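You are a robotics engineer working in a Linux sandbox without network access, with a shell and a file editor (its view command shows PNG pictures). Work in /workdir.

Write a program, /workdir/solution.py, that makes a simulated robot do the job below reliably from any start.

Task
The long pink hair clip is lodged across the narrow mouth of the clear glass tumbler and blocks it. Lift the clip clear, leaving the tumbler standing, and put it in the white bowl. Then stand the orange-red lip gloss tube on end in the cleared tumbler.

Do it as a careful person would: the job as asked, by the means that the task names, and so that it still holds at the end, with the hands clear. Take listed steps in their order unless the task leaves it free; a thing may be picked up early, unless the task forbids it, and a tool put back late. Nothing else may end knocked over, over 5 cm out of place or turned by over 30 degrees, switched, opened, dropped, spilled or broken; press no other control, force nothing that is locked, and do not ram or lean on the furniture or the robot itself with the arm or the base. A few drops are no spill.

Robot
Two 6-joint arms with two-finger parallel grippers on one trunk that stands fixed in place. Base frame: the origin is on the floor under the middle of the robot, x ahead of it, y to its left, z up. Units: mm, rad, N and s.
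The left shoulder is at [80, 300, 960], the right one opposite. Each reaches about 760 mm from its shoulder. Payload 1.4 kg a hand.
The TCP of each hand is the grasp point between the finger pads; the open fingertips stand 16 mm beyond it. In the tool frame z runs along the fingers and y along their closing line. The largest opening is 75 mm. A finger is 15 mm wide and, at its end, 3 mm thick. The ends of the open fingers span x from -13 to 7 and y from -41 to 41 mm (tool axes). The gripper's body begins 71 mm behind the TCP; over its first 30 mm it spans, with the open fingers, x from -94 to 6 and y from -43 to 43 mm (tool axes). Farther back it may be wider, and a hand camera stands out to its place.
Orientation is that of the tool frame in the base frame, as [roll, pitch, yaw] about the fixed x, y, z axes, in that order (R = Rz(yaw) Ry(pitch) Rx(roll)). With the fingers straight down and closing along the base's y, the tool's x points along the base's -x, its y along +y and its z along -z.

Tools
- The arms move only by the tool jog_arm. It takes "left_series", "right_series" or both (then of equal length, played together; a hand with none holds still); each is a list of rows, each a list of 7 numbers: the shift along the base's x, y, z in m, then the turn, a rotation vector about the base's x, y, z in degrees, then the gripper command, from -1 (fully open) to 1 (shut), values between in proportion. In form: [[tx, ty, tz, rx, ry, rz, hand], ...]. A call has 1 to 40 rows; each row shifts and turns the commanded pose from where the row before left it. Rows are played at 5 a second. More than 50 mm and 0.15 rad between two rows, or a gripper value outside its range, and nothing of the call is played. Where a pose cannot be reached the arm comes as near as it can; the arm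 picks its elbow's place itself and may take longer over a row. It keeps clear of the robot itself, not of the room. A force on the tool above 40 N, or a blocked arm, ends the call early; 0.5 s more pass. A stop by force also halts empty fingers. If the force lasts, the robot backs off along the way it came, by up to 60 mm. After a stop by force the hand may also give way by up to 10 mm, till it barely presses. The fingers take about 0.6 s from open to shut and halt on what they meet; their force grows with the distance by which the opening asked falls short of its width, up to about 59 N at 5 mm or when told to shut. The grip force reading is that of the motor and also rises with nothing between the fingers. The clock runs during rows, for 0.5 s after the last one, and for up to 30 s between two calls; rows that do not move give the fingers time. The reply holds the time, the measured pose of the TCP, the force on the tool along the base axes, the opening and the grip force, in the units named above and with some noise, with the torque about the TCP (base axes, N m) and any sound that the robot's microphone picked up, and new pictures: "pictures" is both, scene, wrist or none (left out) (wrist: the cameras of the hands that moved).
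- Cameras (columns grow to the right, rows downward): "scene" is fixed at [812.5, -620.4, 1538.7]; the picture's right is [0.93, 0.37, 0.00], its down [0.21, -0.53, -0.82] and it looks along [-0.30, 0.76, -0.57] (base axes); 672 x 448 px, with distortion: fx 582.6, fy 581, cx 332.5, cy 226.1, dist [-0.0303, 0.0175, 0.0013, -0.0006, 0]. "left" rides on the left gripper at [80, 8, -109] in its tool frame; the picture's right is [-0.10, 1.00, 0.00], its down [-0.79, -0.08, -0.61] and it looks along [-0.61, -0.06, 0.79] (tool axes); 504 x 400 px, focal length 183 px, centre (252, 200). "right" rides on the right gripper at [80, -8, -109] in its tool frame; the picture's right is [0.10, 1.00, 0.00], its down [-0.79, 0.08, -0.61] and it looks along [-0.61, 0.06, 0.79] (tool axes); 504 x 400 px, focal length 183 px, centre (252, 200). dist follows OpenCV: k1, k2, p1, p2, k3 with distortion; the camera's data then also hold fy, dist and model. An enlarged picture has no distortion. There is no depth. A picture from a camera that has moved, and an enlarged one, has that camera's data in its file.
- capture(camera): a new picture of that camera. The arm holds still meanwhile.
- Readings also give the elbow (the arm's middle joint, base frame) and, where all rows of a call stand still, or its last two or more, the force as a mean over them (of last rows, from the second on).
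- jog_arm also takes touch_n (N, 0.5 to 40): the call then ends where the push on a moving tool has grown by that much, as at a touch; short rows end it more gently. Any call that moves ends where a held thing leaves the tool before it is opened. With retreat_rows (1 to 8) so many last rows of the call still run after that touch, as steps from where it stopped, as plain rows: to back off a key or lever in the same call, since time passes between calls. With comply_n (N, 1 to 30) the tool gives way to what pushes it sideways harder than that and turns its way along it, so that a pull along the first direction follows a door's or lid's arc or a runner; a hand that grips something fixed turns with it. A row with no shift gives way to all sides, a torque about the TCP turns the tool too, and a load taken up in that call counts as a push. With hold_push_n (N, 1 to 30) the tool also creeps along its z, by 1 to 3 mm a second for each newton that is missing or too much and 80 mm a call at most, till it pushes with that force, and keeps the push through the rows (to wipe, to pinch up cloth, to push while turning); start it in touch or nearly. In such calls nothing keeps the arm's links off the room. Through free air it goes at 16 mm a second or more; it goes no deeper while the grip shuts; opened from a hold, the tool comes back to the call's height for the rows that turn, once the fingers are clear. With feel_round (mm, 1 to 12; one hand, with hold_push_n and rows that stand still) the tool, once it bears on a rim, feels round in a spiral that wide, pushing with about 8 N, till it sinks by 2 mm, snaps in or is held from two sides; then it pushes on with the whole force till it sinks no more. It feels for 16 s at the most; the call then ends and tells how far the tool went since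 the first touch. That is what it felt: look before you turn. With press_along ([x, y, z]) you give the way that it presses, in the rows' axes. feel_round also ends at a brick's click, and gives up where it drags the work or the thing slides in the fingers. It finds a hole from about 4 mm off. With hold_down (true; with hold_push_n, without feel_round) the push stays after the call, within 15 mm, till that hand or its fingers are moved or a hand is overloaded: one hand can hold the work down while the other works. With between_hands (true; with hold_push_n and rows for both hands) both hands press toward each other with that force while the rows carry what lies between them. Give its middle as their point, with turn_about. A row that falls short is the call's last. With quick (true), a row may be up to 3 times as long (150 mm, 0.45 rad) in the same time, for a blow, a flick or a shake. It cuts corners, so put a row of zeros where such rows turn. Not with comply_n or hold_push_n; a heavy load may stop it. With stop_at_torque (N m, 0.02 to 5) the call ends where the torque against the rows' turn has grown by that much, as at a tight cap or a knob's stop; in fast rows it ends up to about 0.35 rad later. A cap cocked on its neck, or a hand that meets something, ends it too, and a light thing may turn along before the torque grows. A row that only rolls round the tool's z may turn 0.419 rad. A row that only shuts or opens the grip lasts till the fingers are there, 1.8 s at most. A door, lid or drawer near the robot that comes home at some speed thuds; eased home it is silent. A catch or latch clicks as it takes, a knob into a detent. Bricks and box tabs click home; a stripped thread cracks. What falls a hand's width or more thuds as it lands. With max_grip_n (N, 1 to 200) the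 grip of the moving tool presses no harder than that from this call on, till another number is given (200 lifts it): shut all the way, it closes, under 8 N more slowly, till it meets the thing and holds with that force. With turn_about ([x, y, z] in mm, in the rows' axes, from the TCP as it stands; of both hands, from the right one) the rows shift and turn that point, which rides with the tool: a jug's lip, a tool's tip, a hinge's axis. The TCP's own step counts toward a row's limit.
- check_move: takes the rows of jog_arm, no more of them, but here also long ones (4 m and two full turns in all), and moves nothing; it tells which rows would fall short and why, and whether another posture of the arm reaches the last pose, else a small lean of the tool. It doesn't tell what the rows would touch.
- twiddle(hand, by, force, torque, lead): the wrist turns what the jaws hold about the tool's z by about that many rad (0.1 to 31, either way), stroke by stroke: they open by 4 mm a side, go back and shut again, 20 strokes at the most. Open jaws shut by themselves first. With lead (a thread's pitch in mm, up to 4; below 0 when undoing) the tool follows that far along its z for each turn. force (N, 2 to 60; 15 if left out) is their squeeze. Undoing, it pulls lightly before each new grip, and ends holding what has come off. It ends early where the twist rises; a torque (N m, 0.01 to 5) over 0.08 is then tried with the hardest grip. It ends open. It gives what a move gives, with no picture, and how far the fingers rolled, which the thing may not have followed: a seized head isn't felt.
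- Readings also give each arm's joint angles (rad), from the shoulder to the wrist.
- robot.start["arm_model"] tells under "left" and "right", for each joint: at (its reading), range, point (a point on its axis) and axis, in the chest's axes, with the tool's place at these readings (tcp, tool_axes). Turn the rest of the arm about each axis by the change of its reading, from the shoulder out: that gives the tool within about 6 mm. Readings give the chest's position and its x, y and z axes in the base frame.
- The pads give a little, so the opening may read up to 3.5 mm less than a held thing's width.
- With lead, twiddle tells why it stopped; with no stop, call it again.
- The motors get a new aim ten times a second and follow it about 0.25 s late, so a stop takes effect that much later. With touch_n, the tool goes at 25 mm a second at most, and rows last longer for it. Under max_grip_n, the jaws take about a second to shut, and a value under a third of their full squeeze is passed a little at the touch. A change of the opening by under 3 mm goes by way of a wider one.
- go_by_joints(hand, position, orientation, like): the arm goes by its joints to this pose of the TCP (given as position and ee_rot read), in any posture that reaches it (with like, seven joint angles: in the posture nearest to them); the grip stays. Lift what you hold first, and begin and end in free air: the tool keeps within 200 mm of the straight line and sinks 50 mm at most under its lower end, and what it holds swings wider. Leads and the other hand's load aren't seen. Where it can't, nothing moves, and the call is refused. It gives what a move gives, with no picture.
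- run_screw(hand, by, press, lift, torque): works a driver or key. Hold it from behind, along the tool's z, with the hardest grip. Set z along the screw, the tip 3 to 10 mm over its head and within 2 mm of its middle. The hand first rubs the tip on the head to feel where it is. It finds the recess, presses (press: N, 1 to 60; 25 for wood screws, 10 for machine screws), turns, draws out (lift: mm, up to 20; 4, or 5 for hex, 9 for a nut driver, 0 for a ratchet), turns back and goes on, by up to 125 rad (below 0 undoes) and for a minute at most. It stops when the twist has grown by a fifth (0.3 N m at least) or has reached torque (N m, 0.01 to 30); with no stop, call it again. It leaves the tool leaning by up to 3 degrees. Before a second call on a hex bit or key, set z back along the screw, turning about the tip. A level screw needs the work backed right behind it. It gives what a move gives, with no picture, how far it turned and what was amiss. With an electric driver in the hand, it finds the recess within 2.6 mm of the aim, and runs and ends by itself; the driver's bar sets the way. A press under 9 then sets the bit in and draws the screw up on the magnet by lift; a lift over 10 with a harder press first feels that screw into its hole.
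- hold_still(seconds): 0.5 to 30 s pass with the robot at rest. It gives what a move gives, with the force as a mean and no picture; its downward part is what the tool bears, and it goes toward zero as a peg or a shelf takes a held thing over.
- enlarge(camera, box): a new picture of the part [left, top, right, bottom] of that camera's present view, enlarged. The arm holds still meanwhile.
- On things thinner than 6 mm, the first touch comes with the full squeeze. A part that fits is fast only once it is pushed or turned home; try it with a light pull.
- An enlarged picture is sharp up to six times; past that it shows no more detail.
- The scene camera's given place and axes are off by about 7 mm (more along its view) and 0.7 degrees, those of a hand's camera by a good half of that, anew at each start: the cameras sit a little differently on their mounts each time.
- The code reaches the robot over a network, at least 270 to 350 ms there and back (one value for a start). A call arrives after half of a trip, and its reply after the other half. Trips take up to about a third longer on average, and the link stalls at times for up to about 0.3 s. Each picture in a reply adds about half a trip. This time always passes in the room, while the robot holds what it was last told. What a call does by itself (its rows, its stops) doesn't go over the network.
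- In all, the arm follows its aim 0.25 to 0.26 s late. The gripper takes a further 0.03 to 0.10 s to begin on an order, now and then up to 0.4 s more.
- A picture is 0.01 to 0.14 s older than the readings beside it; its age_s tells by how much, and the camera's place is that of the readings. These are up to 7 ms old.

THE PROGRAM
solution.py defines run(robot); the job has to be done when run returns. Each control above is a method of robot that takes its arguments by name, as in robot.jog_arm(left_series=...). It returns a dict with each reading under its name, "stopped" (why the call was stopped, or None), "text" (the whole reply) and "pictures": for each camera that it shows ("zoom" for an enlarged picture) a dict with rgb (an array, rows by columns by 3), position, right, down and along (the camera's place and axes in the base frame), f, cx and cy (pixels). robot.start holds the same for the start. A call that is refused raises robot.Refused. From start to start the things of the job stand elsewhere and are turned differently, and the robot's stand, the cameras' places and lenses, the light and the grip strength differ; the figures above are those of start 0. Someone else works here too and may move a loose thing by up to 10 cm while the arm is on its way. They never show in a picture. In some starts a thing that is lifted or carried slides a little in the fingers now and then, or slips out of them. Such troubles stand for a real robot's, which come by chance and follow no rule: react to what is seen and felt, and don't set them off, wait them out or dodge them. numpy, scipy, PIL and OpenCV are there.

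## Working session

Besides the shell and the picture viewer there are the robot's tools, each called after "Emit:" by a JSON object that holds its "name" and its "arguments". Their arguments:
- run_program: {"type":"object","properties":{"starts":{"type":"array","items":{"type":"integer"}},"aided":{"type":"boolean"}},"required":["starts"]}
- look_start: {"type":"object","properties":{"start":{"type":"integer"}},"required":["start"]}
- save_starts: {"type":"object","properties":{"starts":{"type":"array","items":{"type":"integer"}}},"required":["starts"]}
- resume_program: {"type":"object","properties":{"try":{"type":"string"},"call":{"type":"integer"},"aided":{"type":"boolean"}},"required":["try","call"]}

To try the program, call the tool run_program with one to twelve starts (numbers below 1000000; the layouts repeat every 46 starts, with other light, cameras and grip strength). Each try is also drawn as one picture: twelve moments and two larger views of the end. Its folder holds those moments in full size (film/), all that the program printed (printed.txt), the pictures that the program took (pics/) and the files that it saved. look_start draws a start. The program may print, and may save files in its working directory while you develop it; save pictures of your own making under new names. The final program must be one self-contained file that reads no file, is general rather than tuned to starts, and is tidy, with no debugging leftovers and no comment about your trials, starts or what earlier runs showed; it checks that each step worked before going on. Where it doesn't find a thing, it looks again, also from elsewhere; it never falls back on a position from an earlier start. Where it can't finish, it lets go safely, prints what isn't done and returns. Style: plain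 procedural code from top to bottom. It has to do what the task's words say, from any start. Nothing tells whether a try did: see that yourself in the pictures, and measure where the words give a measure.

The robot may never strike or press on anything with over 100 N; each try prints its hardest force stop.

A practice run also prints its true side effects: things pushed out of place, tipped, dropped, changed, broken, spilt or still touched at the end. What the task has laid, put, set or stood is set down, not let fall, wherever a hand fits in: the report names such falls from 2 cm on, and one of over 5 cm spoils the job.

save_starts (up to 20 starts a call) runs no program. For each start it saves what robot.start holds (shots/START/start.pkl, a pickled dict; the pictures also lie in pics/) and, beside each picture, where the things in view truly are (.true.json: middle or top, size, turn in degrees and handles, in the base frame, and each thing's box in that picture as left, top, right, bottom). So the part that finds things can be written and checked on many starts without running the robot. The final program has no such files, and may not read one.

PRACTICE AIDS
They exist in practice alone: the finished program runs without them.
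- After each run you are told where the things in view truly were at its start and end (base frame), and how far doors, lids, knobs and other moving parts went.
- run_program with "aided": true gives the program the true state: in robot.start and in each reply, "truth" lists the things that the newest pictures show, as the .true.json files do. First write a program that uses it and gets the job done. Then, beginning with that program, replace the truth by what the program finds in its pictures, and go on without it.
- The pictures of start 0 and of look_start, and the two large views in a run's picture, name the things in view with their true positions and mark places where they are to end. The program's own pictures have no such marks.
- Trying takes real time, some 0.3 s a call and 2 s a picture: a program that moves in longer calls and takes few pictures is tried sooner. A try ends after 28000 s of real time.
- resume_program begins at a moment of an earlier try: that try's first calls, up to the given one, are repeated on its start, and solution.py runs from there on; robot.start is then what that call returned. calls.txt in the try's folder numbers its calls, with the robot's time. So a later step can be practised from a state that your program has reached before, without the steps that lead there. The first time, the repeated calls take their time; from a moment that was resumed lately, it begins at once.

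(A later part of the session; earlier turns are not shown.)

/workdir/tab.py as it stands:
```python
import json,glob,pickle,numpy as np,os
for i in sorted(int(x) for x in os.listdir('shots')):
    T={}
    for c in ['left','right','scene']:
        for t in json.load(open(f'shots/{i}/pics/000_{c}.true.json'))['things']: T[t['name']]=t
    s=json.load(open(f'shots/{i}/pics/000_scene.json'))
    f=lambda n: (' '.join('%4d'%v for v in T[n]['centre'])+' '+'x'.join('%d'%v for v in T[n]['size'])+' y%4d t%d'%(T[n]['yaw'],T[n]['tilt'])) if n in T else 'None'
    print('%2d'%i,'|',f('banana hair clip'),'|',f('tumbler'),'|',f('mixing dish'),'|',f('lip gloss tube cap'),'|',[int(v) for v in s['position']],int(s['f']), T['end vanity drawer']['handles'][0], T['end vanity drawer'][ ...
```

```bash
cd /workdir && sed -i "s/T\['end vanity drawer'\]\['handles'\]\[0\], T\['end vanity drawer'\]\['axis'\]\[:2\]/T.get('end vanity drawer',{}).get('handles')/" tab.py && python3 tab.py; python3 - <<'E'
import json,glob
T={}
for f in glob.glob('/workdir/shots/*/pics/*.true.json'):
    th=json.load(open(f))['things']
    ref=[t for t in th if t['name']=='lip gloss tube cap']
    if not ref or ref[0]['centre'][1]!=-70: continue
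    for t in th: T[t['name']]=t
for k,t in T.items(): print(k,t['centre'],t.get('size'),t.get('foot_top_z'))
E
```

```text
 0 |  720  285  922 22x92x19 y -56 t0 |  716  282  866 80x78x92 y -56 t0 |  586  -12  843 104x101x46 y-167 t0 |  690  -70  890 28x28x96 y-180 t0 | [812, -620, 1538] 582 [[453.0, 342.0, 702.0]]
 1 |  631  295  922 22x92x19 y  48 t0 |  635  292  866 80x78x92 y  48 t0 |  735   55  843 104x101x46 y-166 t0 |  690 -120  890 28x28x96 y-180 t0 | [274, -516, 1617] 382 [[453.0, 292.0, 702.0]]
 2 |  577  303  922 22x92x19 y 107 t0 |  582  304  866 80x78x92 y 107 t0 |  529   94  843 104x101x46 y  -4 t0 |  690  -70  890 28x28x96 y-180 t0 | [639, -603, 1551] 541 [[453.0, 342.0, 702.0]]
 3 |  546  222  922 22x92x19 y-115 t0 |  541  224  866 80x78x92 y-115 t0 |  692  150  843 104x101x46 y  -9 t0 |  690  -70  890 28x28x96 y-180 t0 | [787, -444, 1653] 554 [[453.0, 342.0, 702.0]]
 4 |  611  337  922 22x92x19 y-142 t0 |  608  341  866 80x78x92 y-142 t0 |  758   95  843 104x101x46 y-170 t0 |  690  -70  890 28x28x96 y-180 t0 | [923, -503, 1628] 563 [[453.0, 342.0, 702.0]]
 5 |  508  155  922 22x92x19 y  76 t0 |  513  154  866 80x78x92 y  76 t0 |  600   11  843 104x101x46 y -14 t0 |  690 -120  890 28x28x96 y-180 t0 | [834, -456, 1581] 499 [[453.0, 292.0, 702.0]]
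 6 |  509  270  922 22x92x19 y 162 t0 |  511  275  866 80x78x92 y 162 t0 |  559  151  843 104x101x46 y-166 t0 |  690  -70  890 28x28x96 y-180 t0 | [756, -576, 1537] 534 None
 7 |  590  325  922 22x92x19 y -43 t0 |  587  321  866 80x78x92 y -43 t0 |  620  132  843 104x101x46 y 118 t0 |  690  -70  890 28x28x96 y-180 t0 | [864, -559, 1523] 539 [[453.0, 342.0, 702.0]]
 8 |  531  259  922 22x92x19 y -42 t0 |  528  255  866 80x78x92 y -42 t0 |  709   67  843 104x101x46 y-165 t0 |  690  -70  890 28x28x96 y-180 t0 | [666, -676, 1464] 582 [[453.0, 342.0, 702.0]]
 9 |  661  200  922 22x92x19 y   7 t0 |  662  195  866 80x78x92 y   7 t0 |  677   74  843 104x101x46 y -79 t0 |  690  -70  890 28x28x96 y-180 t0 | [208, 491, 1592] 431 [[453.0, 342.0, 702.0]]
10 |  698  105  922 22x92x19 y  23 t0 |  700  100  866 80x78x92 y  23 t0 |  558 -100  843 104x101x46 y  63 t0 |  690 -170  890 28x28x96 y-180 t0 | [872, -613, 1441] 546 [[453.0, 242.0, 702.0]]
11 |  610  226  922 22x92x19 y 166 t0 |  611  231  866 80x78x92 y 166 t0 |  698   42  843 104x101x46 y -79 t0 |  690 -120  890 28x28x96 y-180 t0 | [391, -451, 1701] 582 [[453.0, 292.0, 702.0]]
12 |  603  158  922 22x92x19 y  23 t0 |  605  153  866 80x78x92 y  23 t0 |  535  -35  843 104x101x46 y  12 t0 |  690 -120  890 28x28x96 y-180 t0 | [192, 379, 1672] 582 [[453.0, 292.0, 702.0]]
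13 |  711  210  922 22x92x19 y -11 t0 |  710  205  866 80x78x92 y -11 t0 |  732   76  843 104x101x46 y  30 t0 |  740 -120  890 28x28x96 y-180 t0 | [327, 620, 1534] 419 [[503.0, 292.0, 702.0]]
14 |  564  292  922 22x92x19 y-154 t0 |  562  296  866 80x78x92 y-154 t0 |  583  142  843 104x101x46 y  45 t0 |  690 -120  890 28x28x96 y-180 t0 | [582, -548, 1627] 506 [[453.0, 292.0, 702.0]]
15 |  600  301  922 22x92x19 y 152 t0 |  602  305  866 80x78x92 y 152 t0 |  783  192  843 104x101x46 y  24 t0 |  740  -20  890 28x28x96 y-180 t0 | [359, -683, 1459] 418 [[503.0, 392.0, 702.0]]
16 |  775  112  922 22x92x19 y-173 t0 |  774  117  866 80x78x92 y-173 t0 |  702  -17  843 104x101x46 y -81 t0 |  740 -120  890 28x28x96 y-180 t0 | [121, 511, 2001] 582 [[503.0, 292.0, 702.0]]
17 |  515  206  922 22x92x19 y-121 t0 |  511  209  866 80x78x92 y-121 t0 |  732  204  843 104x101x46 y -16 t0 |  690  -20  890 28x28x96 y-180 t0 | [283, -605, 1598] 439 [[453.0, 392.0, 702.0]]
18 |  625  250  922 22x92x19 y 156 t0 |  627  255  866 80x78x92 y 156 t0 |  706   61  843 104x101x46 y -33 t0 |  690  -70  890 28x28x96 y-180 t0 | [935, -506, 1592] 582 [[453.0, 342.0, 702.0]]
19 |  566  180  922 22x92x19 y  96 t0 |  571  181  866 80x78x92 y  96 t0 |  722   85  843 104x101x46 y 142 t0 |  740  -70  890 28x28x96 y-180 t0 | [702, -647, 1522] 582 [[503.0, 342.0, 702.0]]
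20 |  525  247  922 22x92x19 y -47 t0 |  521  244  866 80x78x92 y -47 t0 |  687  241  843 104x101x46 y -27 t0 |  690  -20  890 28x28x96 y-180 t0 | [760, -636, 1575] 582 [[453.0, 392.0, 702.0]]
21 |  526  270  922 22x92x19 y  77 t0 |  531  269  866 80x78x92 y  77 t0 |  616  110  843 104x101x46 y  42 t0 |  690  -70  890 28x28x96 y-180 t0 | [840, -895, 1663] 582 [[453.0, 342.0, 702.0]]
22 |  582  246  922 22x92x19 y -84 t0 |  577  246  866 80x78x92 y -84 t0 |  530   45  843 104x101x46 y -83 t0 |  690  -70  890 28x28x96 y-180 t0 | [789, -542, 1540] 539 [[453.0, 342.0, 702.0]]
23 |  625  336  922 22x92x19 y-115 t0 |  620  338  866 80x78x92 y-115 t0 |  516  155  843 104x101x46 y 107 t0 |  690  -70  890 28x28x96 y-180 t0 | [300, -549, 1623] 383 [[453.0, 342.0, 702.0]]
24 |  717  229  922 22x92x19 y-162 t0 |  715  234  866 80x78x92 y-162 t0 |  569   26  843 104x101x46 y 158 t0 |  690 -120  890 28x28x96 y-180 t0 | [700, 489, 1688] 455 [[453.0, 292.0, 702.0]]
25 |  579  324  922 22x92x19 y-101 t0 |  574  325  866 80x78x92 y-101 t0 |  568   92  843 104x101x46 y  87 t0 |  740  -20  890 28x28x96 y-180 t0 | [874, -512, 1581] 549 [[503.0, 392.0, 702.0]]
26 |  662  281  922 22x92x19 y  36 t0 |  665  277  866 80x78x92 y  36 t0 |  647   82  843 104x101x46 y 165 t0 |  690  -70  890 28x28x96 y-180 t0 | [189, -533, 1546] 391 [[453.0, 342.0, 702.0]]
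27 |  771  269  922 22x92x19 y 128 t0 |  775  272  866 80x78x92 y 128 t0 |  592   -7  843 104x101x46 y  42 t0 |  740  -70  890 28x28x96 y-180 t0 | [466, 521, 1725] 578 [[503.0, 342.0, 702.0]]
28 |  508   96  922 22x92x19 y  99 t0 |  513   97  866 80x78x92 y  99 t0 |  654   70  843 104x101x46 y -90 t0 |  690  -70  890 28x28x96 y-180 t0 | [916, -782, 1750] 582 [[453.0, 342.0, 702.0]]
29 |  658  309  922 22x92x19 y-164 t0 |  657  314  866 80x78x92 y-164 t0 |  590   17  843 104x101x46 y -65 t0 |  740  -70  890 28x28x96 y-180 t0 | [196, 656, 1992] 582 [[503.0, 342.0, 702.0]]
30 |  668  276  922 22x92x19 y 111 t0 |  673  278  866 80x78x92 y 111 t0 |  682   61  843 104x101x46 y -30 t0 |  740 -120  890 28x28x96 y-180 t0 | [946, -802, 1819] 582 [[503.0, 292.0, 702.0]]
31 |  508  295  922 22x92x19 y -75 t0 |  503  294  866 80x78x92 y -75 t0 |  558   96  843 104x101x46 y 146 t0 |  690  -70  890 28x28x96 y-180 t0 | [786, -460, 1615] 500 [[453.0, 342.0, 702.0]]
32 |  739  134  922 22x92x19 y 147 t0 |  742  138  866 80x78x92 y 147 t0 |  572   80  843 104x101x46 y-100 t0 |  740  -70  890 28x28x96 y-180 t0 | [199, -435, 1632] 397 [[503.0, 342.0, 702.0]]
33 |  658  247  922 22x92x19 y 170 t0 |  659  252  866 80x78x92 y 170 t0 |  586   91  843 104x101x46 y 127 t0 |  740 -120  890 28x28x96 y-180 t0 | [956, -429, 1602] 515 [[503.0, 292.0, 702.0]]
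34 |  584  392  922 22x92x19 y  89 t0 |  589  392  866 80x78x92 y  89 t0 |  529  113  843 104x101x46 y-157 t0 | None | [815, -489, 1677] 561 None
35 |  651  212  922 22x92x19 y  63 t0 |  655  210  866 80x78x92 y  63 t0 |  550   46  843 104x101x46 y-108 t0 |  690  -70  890 28x28x96 y-180 t0 | [349, 433, 1695] 442 [[453.0, 342.0, 702.0]]
36 |  683  289  922 22x92x19 y -26 t0 |  681  285  866 80x78x92 y -26 t0 |  638  145  843 104x101x46 y-134 t0 |  690  -20  890 28x28x96 y-180 t0 | [874, -510, 1614] 582 [[453.0, 392.0, 702.0]]
37 |  538  288  922 22x92x19 y 153 t0 |  540  292  866 80x78x92 y 153 t0 |  638  119  843 104x101x46 y-158 t0 |  690  -70  890 28x28x96 y-180 t0 | [443, -585, 1584] 580 [[453.0, 342.0, 702.0]]
38 |  529  259  922 22x92x19 y 167 t0 |  530  264  866 80x78x92 y 167 t0 |  738   90  843 104x101x46 y   2 t0 |  690  -70  890 28x28x96 y-180 t0 | [703, -491, 1668] 551 [[453.0, 342.0, 702.0]]
39 |  568  203  922 22x92x19 y 148 t0 |  571  207  866 80x78x92 y 148 t0 |  655   32  843 104x101x46 y  -9 t0 |  690 -120  890 28x28x96 y-180 t0 | [234, -755, 1863] 582 [[453.0, 292.0, 702.0]]
banana hair clip [508.0, 96.0, 922.0] [22.0, 92.0, 19.0] [912.0, 931.0]
mixing dish [654.0, 70.0, 843.0] [104.0, 101.0, 46.0] [820.0, 866.0]
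lip gloss tube [690.0, -70.0, 850.0] [27.0, 27.0, 60.0] [820.0, 880.0]
tumbler [513.0, 97.0, 866.0] [80.0, 78.0, 92.0] [820.0, 912.0]
banana hair clip clasp [510.0, 101.0, 932.0] None None
fitness watch [655.0, -225.0, 829.0] [228.0, 34.0, 17.0] [821.0, 838.0]
charging puck [653.0, -228.0, 823.0] [30.0, 30.0, 7.0] [820.0, 827.0]
shallow vanity drawer [654.0, -294.0, 687.0] None None
end vanity drawer [653.0, 342.0, 687.0] None None
watch cord [741.0, -284.0, 877.0] None None
lip gloss tube cap [690.0, -70.0, 890.0] [28.0, 28.0, 96.0] [842.0, 938.0]
blush case lid [776.0, -285.0, 868.0] None None
blush case [776.0, -285.0, 853.0] [86.0, 66.0, 17.0] [844.0, 861.0]
balm tin lid [778.0, -284.0, 838.0] [77.0, 77.0, 12.0] [832.0, 844.0]
balm tin [778.0, -284.0, 830.0] [76.0, 74.0, 20.0] [820.0, 840.0]
dark hair ribbon [237.0, 655.0, 1053.0] None None
soap bar [795.0, -426.0, 834.0] [92.0, 60.0, 28.0] [820.0, 848.0]
washcloth [142.0, -642.0, 825.0] None None
```

```bash
cd /workdir && cat > solution.py <<'E'
import numpy as np, pickle
def run(robot):
    s=robot.start
    print(type(s['truth']), [t['name'] for t in s['truth']] if isinstance(s['truth'],list) else s['truth'].keys())
    print([m for m in dir(robot) if not m.startswith('_')])
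    cam=s['pictures']['scene']
    def proj(p):
        d=np.array(p)-cam['position']; z=d@cam['along']
        return cam['cx']+cam['f']*(d@cam['right'])/z, cam['cy']+cam['f']*(d@cam['down'])/z
    T=s['truth'] if isinstance(s['truth'],list) else s['truth']['things']
    T={t['name']:t for t in T}
    for n,dz in [('tumbler',15),('mixing dish',0),('lip gloss tube cap',-10)]:
        u,v=proj(np.array(T[n]['centre'])+[0,0,dz])
        v=min(v,448-46)
        r=robot.enlarge(camera='scene',box=[u-56,v-45,u+56,v+45])
        print(n,[u-56,v-45,u+56,v+45],r['text'],{k:(v if k!='rgb' else v.shape) for k,v in r['pictures']['zoom'].items()})
    u,v=proj(np.array(s['left_position'])+[0,0,70])
    r=robot.enlarge(camera='scene',box=[u-90,v-70,u+90,v+70])
    r=robot.jog_arm(left_series=[[0,0,0.02,0,-3,0,-1]]*5); print(r['text'])
    r=robot.jog_arm(left_series=[[0,0,0,0,0,0,-1]]*3); print(r['text'])
    r=robot.jog_arm(left_series=[[0,0,0,0,0,0,1]]*3,pictures='wrist'); print(r['text'])
    r=robot.enlarge(camera='left',box=[152,120,352,280]);print({k:(v if k!='rgb' else v.shape) for k,v in r['pictures']['zoom'].items()})
    r=robot.check_move(left_series=[[0.1,0,0,0,0,0,1]]*3); print(r)
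E
```

```text
(no output)
```

Emit:
{"name": "run_program", "arguments": {"starts": [0,12], "aided": true}}

```text
start 0: the program ran to its end; ended at 9 s after 9 calls; force stops 0; side effects: none; picture: runs/003_start0/film.png
truly, at the start (base frame, mm): banana hair clip middle [720.0, 285.0, 922.0], turned -56.0 degrees; mixing dish middle [586.0, -12.0, 843.0], turned -167.0 degrees; lip gloss tube middle [690.0, -70.0, 850.0], turned -180.0 degrees; tumbler middle [716.0, 282.0, 866.0], turned -56.0 degrees; fitness watch middle [655.0, -225.0, 829.0], turned -120.0 degrees; shallow vanity drawer middle [654.0, -294.0, 687.0], slid to 0.0 (shut 0.0, open 330.0); end vanity drawer middle [653.0, 342.0, 687.0], slid to 0.0 (shut 0.0, open 330.0); banana hair clip clasp middle [721.0, 279.0, 932.0], turned to -0.0 degrees (shut 0.0, open 100.0); watch cord middle [741.0, -284.0, 877.0]; lip gloss tube cap middle [690.0, -70.0, 890.0], turned -180.0 degrees; soap bar middle [745.0, -426.0, 834.0], turned -72.0 degrees; blush case lid middle [776.0, -285.0, 868.0], turned to -0.0 degrees (shut 0.0, open 110.0); blush case middle [776.0, -285.0, 853.0], turned -80.0 degrees; balm tin lid middle [778.0, -284.0, 838.0], turned -120.0 degrees; balm tin middle [778.0, -284.0, 830.0], turned -120.0 degrees; dark hair ribbon middle [237.0, 655.0, 1053.0], its own corners [[216.0, 639.0, 927.0], [251.0, 641.0, 925.0], [254.0, 682.0, 938.0], [221.0, 668.0, 935.0]], 12% lying open
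truly, at the end (base frame, mm): banana hair clip middle [720.0, 285.0, 922.0], turned -56.0 degrees; mixing dish middle [586.0, -12.0, 843.0], turned -167.0 degrees; lip gloss tube middle [690.0, -70.0, 850.0], turned -180.0 degrees; tumbler middle [716.0, 282.0, 866.0], turned -56.0 degrees; fitness watch middle [655.0, -225.0, 829.0], turned -120.0 degrees; charging puck middle [653.0, -228.0, 823.0], turned 180.0 degrees; shallow vanity drawer middle [654.0, -294.0, 687.0], slid to 0.0 (shut 0.0, open 330.0); banana hair clip clasp middle [721.0, 279.0, 932.0], turned to -0.0 degrees (shut 0.0, open 100.0); watch cord middle [741.0, -284.0, 877.0]; lip gloss tube cap middle [690.0, -70.0, 890.0], turned -180.0 degrees; soap bar middle [745.0, -426.0, 834.0], turned -72.0 degrees; blush case lid middle [776.0, -285.0, 868.0], turned to -0.0 degrees (shut 0.0, open 110.0); blush case middle [776.0, -285.0, 853.0], turned -80.0 degrees; balm tin lid middle [778.0, -284.0, 838.0], turned -120.0 degrees; balm tin middle [778.0, -284.0, 830.0], turned -120.0 degrees; dark hair ribbon middle [237.0, 655.0, 1053.0], its own corners [[216.0, 639.0, 927.0], [251.0, 641.0, 925.0], [254.0, 682.0, 938.0], [221.0, 668.0, 935.0]], 12% lying open
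truly, parts that move: shallow vanity drawer slides from 0 (shut) to 330 (open) mm: 0 at the start, 0 to 0 on the way, 0 at the end; end vanity drawer slides from 0 (shut) to 330 (open) mm: 0 at the start, 0 to 0 on the way, 0 at the end; banana hair clip clasp turns from 0 (shut) to 100 (open) degrees: -0 at the start, -0 to -0 on the way, -0 at the end; blush case lid turns from 0 (shut) to 110 (open) degrees: -0 at the start, -0 to -0 on the way, -0 at the end
 46.0], 'yaw': -167.0, 'tilt': 0, 'foot_top_z': [820.0, 866.0]}, {'name': 'lip gloss tube', 'centre': [690.0, -70.0, 850.0], 'size': [27.0, 27.0, 60.0], 'yaw': -180.0, 'tilt': 0, 'foot_top_z': [820.0, 880.0]}, {'name': 'tumbler', 'centre': [716.0, 282.0, 866.0], 'size': [80.0, 78.0, 92.0], 'yaw': -56.0, 'tilt': 0, 'foot_top_z': [820.0, 912.0]}, {'name': 'fitness watch', 'centre': [655.0, -225.0, 829.0], 'size': [228.0, 34.0, 17.0], 'yaw': -120.0, 'tilt': 0, 'foot_top_z': [821.0, 838.0]}, {'name': 'charging puck', 'centre': [653.0, -228.0, 823.0], 'size': [30.0, 30.0, 7.0], 'yaw': 180.0, 'tilt': 0, 'foot_top_z': [820.0, 827.0]}, {'name': 'shallow vanity drawer', 'centre': [654.0, -294.0, 687.0], 'handles': [[453.0, -294.0, 701.0]], 'moves': 'slides', 'axis': [-1.0, 0.0, 0.0], 'now': 0.0, 'shut_open': [0.0, 330.0]}, {'name': 'banana hair clip clasp', 'centre': [721.0, 279.0, 932.0], 'handles': [[684.0, 260.0, 920.0]], 'moves': 'turns', 'axis': [-0.56, 0.83, 0.0], 'pivot': [757.0, 309.0, 918.0], 'now': -0.0, 'shut_open': [0.0, 100.0]}, {'name': 'watch cord', 'centre': [741.0, -284.0, 877.0], 'corners': [[955.0, -258.0, 1127.0], [955.0, -258.0, 1127.0], [589.0, -225.0, 822.0], [541.0, -348.0, 822.0]], 'top_z': 1127.0}, {'name': 'lip gloss tube cap', 'centre': [690.0, -70.0, 890.0], 'size': [28.0, 28.0, 96.0], 'yaw':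 -180.0, 'tilt': 0, 'foot_top_z': [842.0, 938.0]}, {'name': 'soap bar', 'centre': [745.0, -426.0, 834.0], 'size': [92.0, 60.0, 28.0], 'yaw': -72.0, 'tilt': 0, 'foot_top_z': [820.0, 848.0]}, {'name': 'blush case lid', 'centre': [776.0, -285.0, 868.0], 'handles': [[743.0, -291.0, 863.0]], 'moves': 'turns', 'axis': [-0.17, 0.98, 0.0], 'pivot': [808.0, -279.0, 861.0], 'now': -0.0, 'shut_open': [0.0, 110.0]}, {'name': 'blush case', 'centre': [776.0, -285.0, 853.0], 'size': [86.0, 66.0, 17.0], 'yaw': -80.0, 'tilt': 0, 'foot_top_z': [844.0, 861.0]}, {'name': 'balm tin lid', 'centre': [778.0, -284.0, 838.0], 'size': [77.0, 77.0, 12.0], 'yaw': -120.0, 'tilt': 0, 'foot_top_z': [832.0, 844.0]}, {'name': 'balm tin', 'centre': [778.0, -284.0, 830.0], 'size': [76.0, 74.0, 20.0], 'yaw': -120.0, 'tilt': 0, 'foot_top_z': [820.0, 840.0]}, {'name': 'dark hair ribbon', 'centre': [237.0, 655.0, 1053.0], 'corners': [[261.0, 636.0, 1166.0], [259.0, 686.0, 1078.0], [230.0, 684.0, 1069.0], [210.0, 640.0, 987.0]], 'top_z': 1176.0, 'own_corners': [[216.0, 639.0, 927.0], [251.0, 641.0, 925.0], [254.0, 682.0, 938.0], [221.0, 668.0, 935.0]], 'lies_open': 0.12}], 'pictures': {}}

start 12: the program crashed; ended at 2 s after 4 calls; force stops 0; side effects: none; picture: runs/003_start12/film.png
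truly, at the start (base frame, mm): banana hair clip middle [603.0, 158.0, 922.0], turned 23.0 degrees; mixing dish middle [535.0, -35.0, 843.0], turned 12.0 degrees; lip gloss tube middle [690.0, -120.0, 850.0], turned -180.0 degrees; tumbler middle [605.0, 153.0, 866.0], turned 23.0 degrees; banana hair clip clasp middle [608.0, 157.0, 932.0], turned to -0.0 degrees (shut 0.0, open 100.0); fitness watch middle [655.0, -275.0, 829.0], turned -120.0 degrees; charging puck middle [653.0, -278.0, 823.0], turned 180.0 degrees; end vanity drawer middle [653.0, 292.0, 687.0], slid to 0.0 (shut 0.0, open 330.0); shallow vanity drawer middle [654.0, -344.0, 687.0], slid to 0.0 (shut 0.0, open 330.0); lip gloss tube cap middle [690.0, -120.0, 890.0], turned -180.0 degrees; watch cord middle [741.0, -334.0, 877.0]; blush case lid middle [776.0, -335.0, 868.0], turned to -0.0 degrees (shut 0.0, open 110.0); blush case middle [776.0, -335.0, 853.0], turned -80.0 degrees; balm tin lid middle [778.0, -334.0, 838.0], turned -120.0 degrees; balm tin middle [778.0, -334.0, 830.0], turned -120.0 degrees; soap bar middle [745.0, -476.0, 834.0], turned -72.0 degrees
truly, at the end (base frame, mm): banana hair clip middle [603.0, 158.0, 922.0], turned 23.0 degrees; mixing dish middle [535.0, -35.0, 843.0], turned 12.0 degrees; lip gloss tube middle [690.0, -120.0, 850.0], turned -180.0 degrees; tumbler middle [605.0, 153.0, 866.0], turned 23.0 degrees; banana hair clip clasp middle [608.0, 157.0, 932.0], turned to -0.0 degrees (shut 0.0, open 100.0); fitness watch middle [655.0, -275.0, 829.0], turned -120.0 degrees; charging puck middle [653.0, -278.0, 823.0], turned 180.0 degrees; end vanity drawer middle [653.0, 292.0, 687.0], slid to 0.0 (shut 0.0, open 330.0); shallow vanity drawer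 middle [654.0, -344.0, 687.0], slid to 0.0 (shut 0.0, open 330.0); lip gloss tube cap middle [690.0, -120.0, 890.0], turned -180.0 degrees; watch cord middle [741.0, -334.0, 877.0]; blush case lid middle [776.0, -335.0, 868.0], turned to -0.0 degrees (shut 0.0, open 110.0); blush case middle [776.0, -335.0, 853.0], turned -80.0 degrees; balm tin lid middle [778.0, -334.0, 838.0], turned -120.0 degrees; balm tin middle [778.0, -334.0, 830.0], turned -120.0 degrees; soap bar middle [745.0, -476.0, 834.0], turned -72.0 degrees
truly, parts that move: banana hair clip clasp turns from 0 (shut) to 100 (open) degrees: -0 at the start, -0 to -0 on the way, -0 at the end; end vanity drawer slides from 0 (shut) to 330 (open) mm: 0 at the start, 0 to 0 on the way, 0 at the end; shallow vanity drawer slides from 0 (shut) to 330 (open) mm: 0 at the start, 0 to 0 on the way, 0 at the end; blush case lid turns from 0 (shut) to 110 (open) degrees: -0 at the start, -0 to -0 on the way, -0 at the end
<class 'list'> ['banana hair clip', 'mixing dish', 'lip gloss tube', 'tumbler', 'banana hair clip clasp', 'fitness watch', 'charging puck', 'end vanity drawer', 'shallow vanity drawer', 'lip gloss tube cap', 'watch cord', 'blush case lid', 'blush case', 'balm tin lid', 'balm tin', 'soap bar']
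['Refused', 'start']
tumbler [np.float64(156.5587946975538), np.float64(320.0621516485688), np.float64(268.5587946975538), np.float64(410.0621516485688)] 4.93 times; it has an f, cx and cy of its own {'position': array([ 192.4,  379.7, 1672.7]), 'right': array([-0.7813, -0.6242,  0.    ]), 'down': array([-0.4625,  0.579 , -0.6715]), 'along': array([ 0.4191, -0.5246, -0.741 ]), 'f': 2874.4, 'cx': 929.1, 'cy': -465.2, 'age_s': 0.034, 'rgb': (448, 672, 3)}
mixing dish [np.float64(271.23621187991944), np.float64(275.7659428299797), np.float64(383.23621187991944), np.float64(365.7659428299797)] 4.96 times; it has an f, cx and cy of its own {'position': array([ 192.4,  379.7, 1672.7]), 'right': array([-0.7813, -0.6242,  0.    ]), 'down': array([-0.4625,  0.579 , -0.6715]), 'along': array([ 0.4191, -0.5246, -0.741 ]), 'f': 2887.5, 'cx': 362.1, 'cy': -247.2, 'age_s': 0.05, 'rgb': (448, 672, 3)}
lip gloss tube cap [np.float64(234.17806837359393), np.float64(188.16543489612883), np.float64(346.17806837359393), np.float64(278.16543489612883)] 4.96 times; it has an f, cx and cy of its own {'position': array([ 192.4,  379.7, 1672.7]), 'right': array([-0.7813, -0.6242,  0.    ]), 'down': array([-0.4625,  0.579 , -0.6715]), 'along': array([ 0.4191, -0.5246, -0.741 ]), 'f': 2890.2, 'cx': 546.0, 'cy': 188.7, 'age_s': 0.025, 'rgb': (448, 672, 3)}
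Traceback (most recent call last):
  File "solution.py", line 18, in run
    r=robot.enlarge(camera='scene',box=[u-90,v-70,u+90,v+70])
Refused: 457.7310639415624 is not a number from 0 to 448
```

```bash
cd /workdir && ls runs/003_start0 runs/003_start0/pics runs/003_start12/pics; cut -c1-900 runs/003_start0/printed.txt; cat runs/003_start0/calls.txt | cut -c1-200
```

```text
runs/003_start0:
calls.txt
film
film.png
pics
printed.txt
solution.py

runs/003_start0/pics:
000_left.json
000_left.png
000_right.json
000_right.png
000_scene.json
000_scene.png
001_zoom.json
001_zoom.png
002_zoom.json
002_zoom.png
003_zoom.json
003_zoom.png
004_zoom.json
004_zoom.png
008_left.json
008_left.png
009_zoom.json
009_zoom.png

runs/003_start12/pics:
000_left.json
000_left.png
000_right.json
000_right.png
000_scene.json
000_scene.png
001_zoom.json
001_zoom.png
002_zoom.json
002_zoom.png
003_zoom.json
003_zoom.png
<class 'list'> ['banana hair clip', 'mixing dish', 'lip gloss tube', 'tumbler', 'fitness watch', 'shallow vanity drawer', 'end vanity drawer', 'banana hair clip clasp', 'watch cord', 'lip gloss tube cap', 'soap bar', 'blush case lid', 'blush case', 'balm tin lid', 'balm tin', 'dark hair ribbon']
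['Refused', 'start']
tumbler [np.float64(406.98526090570977), np.float64(203.48151040671704), np.float64(518.9852609057098), np.float64(293.481510406717)] 4.95 times; it has an f, cx and cy of its own {'position': array([ 812.5, -620.4, 1538.7]), 'right': array([0.9288, 0.3706, 0.    ]), 'down': array([ 0.2114, -0.5296, -0.8215]), 'along': array([-0.3045,  0.763 , -0.5703]), 'f': 2884.9, 'cx': -312.2, 'cy': 112.7, 'age_s': 0.093, 'rgb': (448, 672, 3)}
mixing dish [np.float64(285.95996850364435), np.float64(307.29281253242164), np.float64(397.95996850364435), np.float64(397.29281253242164)] 4.95 times; it has an f, cx and cy of its own {'position': array([ 812.5, -620.4, 1538.7]), 'right': array([0.9288, 0.3706, 0.    ]), 'down': array([ 0.2114, -0.5296, -0.8215]), 'along': array([-0.3045,  0.763 , -0.5703]), 'f': 2882.3, 'cx': 288.5, 'cy': -402.7, 'age_s': 0.063, 'rgb': (448, 672, 3)}
lip gloss tube cap [np.float64(339.5926111592007), np.float64(337.59563646654794), np.float64(451.5926111592007), np.float64(427.59563646654794)] 4.93 times; it has an f, cx and cy of its own {'position': array([ 812.5, -620.4, 1538.7]), 'right': array([0.9288, 0.3706, 0.    ]), 'down': array([ 0.2114, -0.5296, -0.8215]), 'along': array([-0.3045,  0.763 , -0.5703]), 'f': 2871.8, 'cx': 23.6, 'cy': -551.5, 'age_s': 0.092, 'rgb': (448, 672, 3)}
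time_s: 4.2
left_position: [398.1, 302.1, 980.6]
left_ee_rot: [3.136, 0.246, 3.14]
left_wrist_force: [1.1, 0.2, -1.2]
left_torque: [0.03, -0.03, 0.05]
left_grip_width: 75.3
left_grip_force: 0.1
left_joint angles: [-0.003, 0.19, 0.0, 1.6, 1.105, 1.574, -0.007]
left_elbow: [128.8, 299.8, 1220.4]
right_position: [397.7, -300.1, 885.7]
right_ee_rot: [-3.135, 0.005, -3.135]
right_wrist_force: [0.1, -0.3, -0.1]
right_torque: [0.02, 0.01, 0.03]
right_grip_width: 74.8
right_grip_force: 0.1
right_joint angles: [0.003, 0.464, 0.0, 1.628, 1.044, 1.578, -0.003]
right_elbow: [197.9, -298.6, 1197.0]
left joints allow a turn about the tool's z of: [2.094, -2.094]
chest position: [0.1, -0.1, 960.0]
chest axes: [[1.0, 0.0, 0.0], [0.0, 1.0, 0.0], [0.0, 0.0, 1.0]]
time_s: 5.8
left_position: [398.2, 301.9, 980.6]
left_ee_rot: [3.136, 0.246, 3.14]
left_wrist_force: [1.1, 0.2, -1.5]
left_mean force: [0.63, -0.34, -1.5]
left_torque: [0.01, -0.03, 0.02]
left_grip_width: 75.3
left_grip_force: 0.0
left_joint angles: [-0.003, 0.19, 0.0, 1.599, 1.105, 1.574, -0.005]
left_elbow: [128.8, 299.8, 1220.4]
right_position: [397.7, -300.1, 885.7]
right_ee_rot: [-3.135, 0.005, -3.135]
right_wrist_force: [0.1, -1.1, 0.1]
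right_mean force: [-0.06, 0.14, -0.5]
right_torque: [-0.04, -0.02, -0.04]
right_grip_width: 74.8
right_grip_force: 0.1
right_joint angles: [0.003, 0.464, 0.0, 1.628, 1.044, 1.578, -0.003]
right_elbow: [197.9, -298.6, 1197.0]
left joints allow a turn about the tool's z of: [2.094, -2.094]
chest position: [0.1, -0.1, 960.0]
chest axes: [[1.0, 0.0, 0.0], [0.0, 1.0, 0.0], [0.0, 0.0, 1.0]]
time_s: 7.6
left_position: [398.2, 302.2, 982.9]
left_ee_rot: [3.137, 0.257, 3.14]
left_wrist_force: [2.3, -0.3, 0.4]
left_mean force: [2.62, -0.38, 0.31]
left_torque: [-0.02, 0.0, 0.01]
left_grip_width: 0.0
left_grip_force: 45.0
left_joint angles: [-0.003, 0.182, 0.0, 1.602, 1.101, 1.574, -0.005]
left_elbow: [127.0, 300.9, 1221.4]
right_position: [397.7, -300.1, 885.7]
right_ee_rot: [-3.135, 0.005, -3.135]
right_wrist_force: [-0.4, 0.1, -0.3]
right_mean force: [-0.39, 0.13, -0.05]
right_torque: [0.0, 0.06, 0.01]
right_grip_width: 74.8
right_grip_force: 0.0
right_joint angles: [0.003, 0.464, 0.0, 1.628, 1.044, 1.578, -0.003]
right_elbow: [197.9, -298.6, 1197.0]
left joints allow a turn about the tool's z of: [2.094, -2.094]
chest position: [0.1, -0.1, 960.0]
chest axes: [[1.0, 0.0, 0.0], [0.0, 1.0, 0.0], [0.0, 0.0, 1.0]]
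{'position': array([ 292.9,  309.4, 1068.6]), 'right': array([0.0953, 0.9951, 0.0282]), 'down': array([ 0.6058, -0.0805,  0.7916]), 'along': array([ 0.7899, -0.0583, -0.6104]), 'f': 458.6, 'cx': 252.0, 'cy': 200.0, 'age_s': 0.041, 'rgb': (400, 504, 3)}
{'stopped': None, 'text': 'left hand would fall short: row 2, 3 (row 2: joint 4 at its end (1 is at the shoulder); short by 57.0 mm and 0.0 rad; no clear posture reaches the last pose from here)', 'left hand would fall short': 'row 2, 3 (row 2: joint 4 at its end (1 is at the shoulder); short by 57.0 mm and 0.0 rad; no clear posture reaches the last pose from here)', 'truth': [{'name': 'banana hair clip', 'centre': [720.0, 285.0, 922.0], 'size': [22.0, 92.0, 19.0], 'yaw': -56.0, 'tilt': 0, 'foot_top_z': [912.0, 931.0]}, {'name': 'mixing dish', 'centre': [586.0, -12.0, 843.0], 'size': [104.0, 101.0, 46.0], 'yaw': -167.0, 'tilt': 0, 'foot_top_z': [820.0, 866.0]}, {'name': 'lip gloss tube', 'centre': [690.0, -70.0, 850.0], 'size': [27.0, 27.0, 60.0], 'yaw': -180.0, 'tilt': 0, 'foot_top_z': [820.0, 880.0]}, {'name': 'tumbler', 'centre': [716.0, 282.0, 866.0], 'size': [80.0, 78.0, 92.0], 'yaw
1 0.2 s enlarge
2 0.9 s enlarge
3 1.5 s enlarge
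4 2.0 s enlarge
5 4.2 s jog_arm
6 5.8 s jog_arm
7 7.6 s jog_arm
8 8.1 s enlarge
9 8.8 s check_move
```

```bash
cd /workdir && cat > mont.py <<'E'
import sys,cv2,numpy as np
def mont(out,ims,cols,scale=1.0,labels=None):
    H=max(i.shape[0] for i in ims);W=max(i.shape[1] for i in ims)
    rows=(len(ims)+cols-1)//cols
    M=np.zeros((rows*H,cols*W,3),np.uint8)
    for k,i in enumerate(ims):
        r,c=divmod(k,cols);M[r*H:r*H+i.shape[0],c*W:c*W+i.shape[1]]=i
        if labels: cv2.putText(M,labels[k],(c*W+4,r*H+int(16/scale)),0,0.5/scale,(0,255,255),max(1,int(round(1/scale))))
    if scale!=1: M=cv2.resize(M,None,fx=scale,fy=scale,interpolation=cv2.INTER_AREA if scale<1 else cv2.INTER_CUBIC)
    cv2.imwrite(out,M)
if __name__=='__main__':
    out,cols,scale=sys.argv[1],int(sys.argv[2]),float(sys.argv[3])
    mont(out,[cv2.imread(f) for f in sys.argv[4:]],cols,scale,[f.split('/')[-3][-8:]+' '+f.split('/')[-1][:-4] if f.count('/')>=2 else f for f in sys.argv[4:]])
E
python3 mont.py v/a.png 3 1 runs/003_start0/pics/00{1,2,3,4}_zoom.png runs/003_start12/pics/00{1,2}_zoom.png runs/003_start0/pics/008_left.png runs/003_start0/pics/009_zoom.png runs/003_start0/pics/000_left.png
```

```text
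(no output)
```

View /workdir/v/a.png

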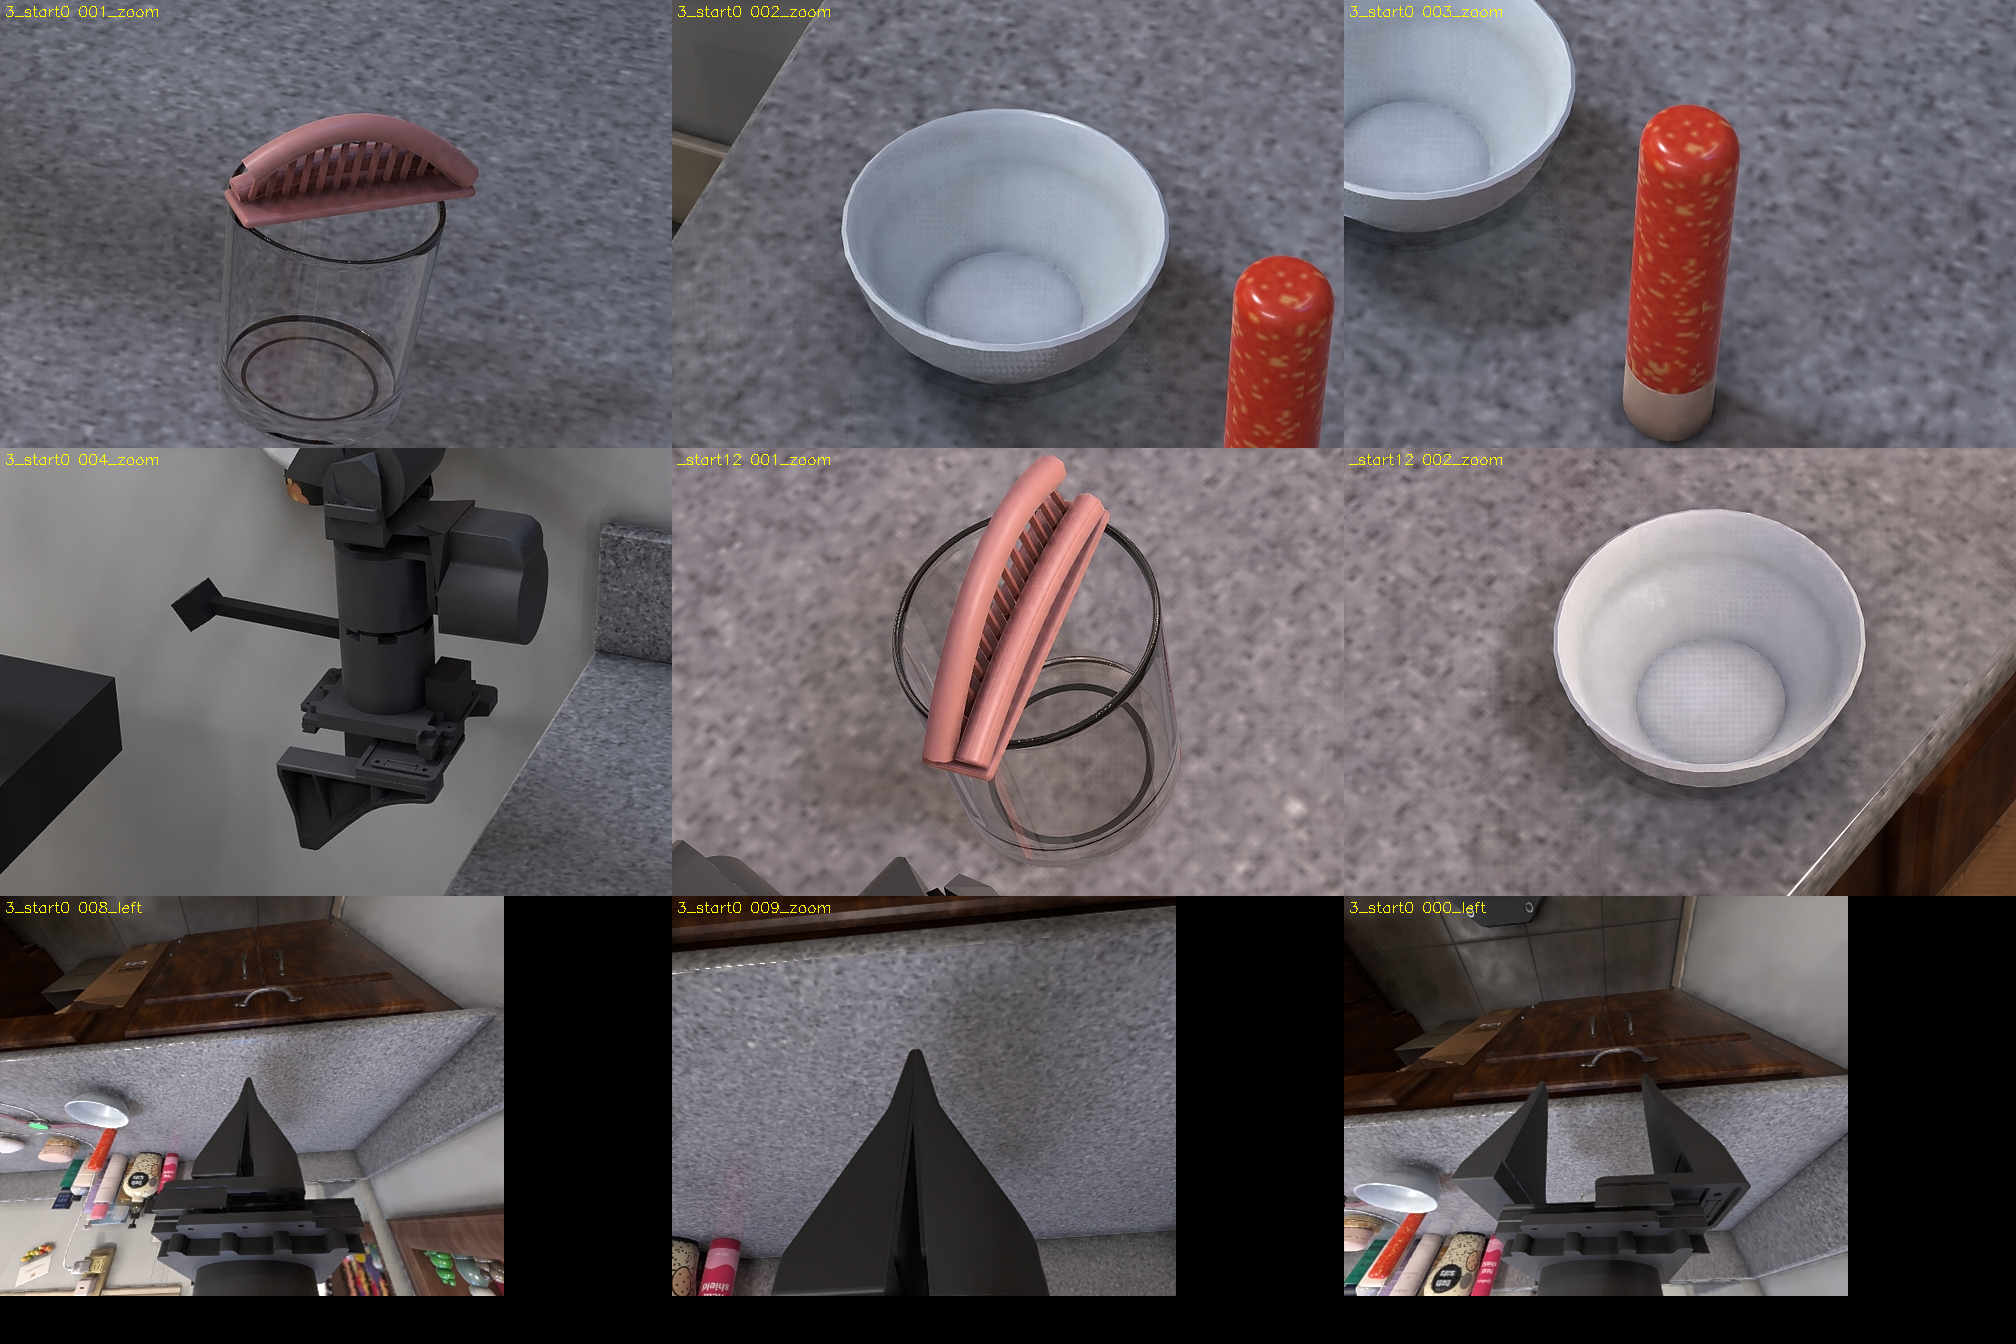

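```bash
cd /workdir && cat > kin.py <<'E'
import numpy as np, json, os, pickle
from scipy.spatial.transform import Rotation as Rot
def truth(i):
    T={}
    for c in ['left','right','scene']:
        for t in json.load(open(f'/workdir/shots/{i}/pics/000_{c}.true.json'))['things']: T[t['name']]=t
    return T
def fk(model,q):
    p=np.array(model['tcp'],float);R=np.array(model['tool_axes']).T
    for j in range(6,-1,-1):
        ax=np.array(model['axis'][j])
        if not ax.any(): continue
        r=Rot.from_rotvec(ax/np.linalg.norm(ax)*(q[j]-model['at'][j])).as_matrix();o=np.array(model['point'][j])
        p=o+r@(p-o);R=r@R
    return p+[0,0,960],R
L1,L2,L3,L4,OFF=264.0,252.3,74.0,166.4,44.0
def ik(side,p,R):
    """vectorised: p (...,3), R (...,3,3) -> stretch, q"""
    s=1 if side=='left' else -1
    x,z=R[...,0],R[...,2]
    P=p-L4*z-OFF*x-np.array([60,300*s,960])
    yaw=np.arctan2(P[...,1],P[...,0])
    e=np.stack([np.cos(yaw),np.sin(yaw),0*yaw],-1);n=np.stack([-np.sin(yaw),np.cos(yaw),0*yaw],-1)
    pitch=np.arctan2(z[...,2],(z*e).sum(-1))
    r=np.hypot(P[...,0],P[...,1])-20-L3*np.cos(pitch);h=P[...,2]-L3*np.sin(pitch)
    D=np.hypot(r,h)
    bend=np.arccos(np.clip((D*D-L1*L1-L2*L2)/(2*L1*L2),-1,1))
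    up=np.arctan2(h,r)+np.arctan2(L2*np.sin(bend),L1+L2*np.cos(bend))
    q2=np.pi/2-up;q4=bend+0.240;q5=(up-bend)-pitch-0.2405
    side_=np.arcsin(np.clip((z*n).sum(-1),-1,1))
    u=e*np.sin(pitch)[...,None]-np.array([0,0,1.])*np.cos(pitch)[...,None]
    roll=np.arctan2((np.cross(u,x)*z).sum(-1),(u*x).sum(-1))
    return D,np.stack([-s*yaw,q2,0*yaw,q4,q5,np.pi/2+s*side_,-s*roll],-1)
if __name__=='__main__':
    d=pickle.load(open('shots/0/start.pkl','rb'))
    rng=np.random.default_rng(0)
    for side in ['left','right']:
        m=d['arm_model'][side]
        for k in range(4):
            q=np.array(m['at'])+rng.uniform(-.5,.5,7)*[1,1,0,1,1,1,1]
            p,R=fk(m,q);print(np.round(ik(side,p,R)[1]-q,3))
E
python3 kin.py; cat > reach.py <<'E'
from kin import *
az,ti,ro=np.meshgrid(np.radians(np.arange(-180,180,5)),np.radians(np.arange(0,91,5)),np.radians(np.arange(-180,180,5)),indexing='ij')
az,ti,ro=az.ravel(),ti.ravel(),ro.ravel()
R0=np.diag([-1.,1,-1])
R=(Rot.from_euler('z',az)*Rot.from_euler('y',-ti)).as_matrix()@R0@Rot.from_euler('z',ro).as_matrix()
for i in range(40):
    T=truth(i);c=np.array(T['banana hair clip']['centre']);a=np.radians(T['banana hair clip']['yaw']+90);a=np.array([np.cos(a),np.sin(a),0])
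    out=''
    rad=np.degrees(np.arctan2(c[1]-300,c[0]-60));rel=(T['banana hair clip']['yaw']+90-rad+90)%180-90
    for side in ['left','right']:
        p=c+[0,0,6]
        D,q=ik(side,p[None].repeat(len(R),0),R)
        ok=(D<510)&(abs(q[:,4])<1.48)&(abs(q[:,5]-1.571)<1.48)&(abs(q[:,6])<2.0)&((p+R@[80,0,-109])[:,2]>850)
        mis=np.degrees(np.arcsin(abs(R[:,:,1]@a)));rl=np.degrees(np.arcsin(abs(R[:,2,1])))
        for lim in (1,20,45):
            k=np.where(ok&(rl<=lim),mis+0.01*np.degrees(ti),999).argmin()
            out+=' | mis %2d rl %2d ti %2d'%(mis[k],rl[k],np.degrees(ti[k])) if ok[k] else ' | -'
            if side=='right':break
    print('%2d d %d rel %3d'%(i,np.hypot(c[0]-60,c[1]-300)-20,rel),out)
E
python3 reach.py
```

```text
[ 0. -0. -0. -0. -0. -0.  0.]
[-0.    -0.001 -0.     0.     0.    -0.    -0.   ]
[-0.    -0.001 -0.     0.    -0.    -0.    -0.   ]
[ 0. -0.  0. -0.  0. -0.  0.]
[ 0. -0.  0.  0. -0.  0.  0.]
[ 0. -0. -0. -0.  0. -0.  0.]
[ 0. -0.  0. -0.  0.  0. -0.]
[ 0. -0.  0. -0.  0. -0. -0.]
 0 d 640 rel  35  | mis  0 rl  0 ti 59 | mis  0 rl 14 ti 75 | mis  0 rl 26 ti 50 | -
 1 d 551 rel -41  | mis  2 rl  0 ti 40 | mis  0 rl 12 ti 29 | mis  0 rl 12 ti 29 | -
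 2 d 497 rel  16  | mis  2 rl  0 ti 20 | mis  0 rl 12 ti 29 | mis  0 rl 12 ti 29 | -/workdir/reach.py:14: RuntimeWarning: invalid value encountered in arcsin
  mis=np.degrees(np.arcsin(abs(R[:,:,1]@a)));rl=np.degrees(np.arcsin(abs(R[:,2,1])))
Traceback (most recent call last):
  File "/workdir/reach.py", line 17, in <module>
    out+=' | mis %2d rl %2d ti %2d'%(mis[k],rl[k],np.degrees(ti[k])) if ok[k] else ' | -'
         ~~~~~~~~~~~~~~~~~~~~~~~~~~^~~~~~~~~~~~~~~~~~~~~~~~~~~~~~~~~
ValueError: cannot convert float NaN to integer
```

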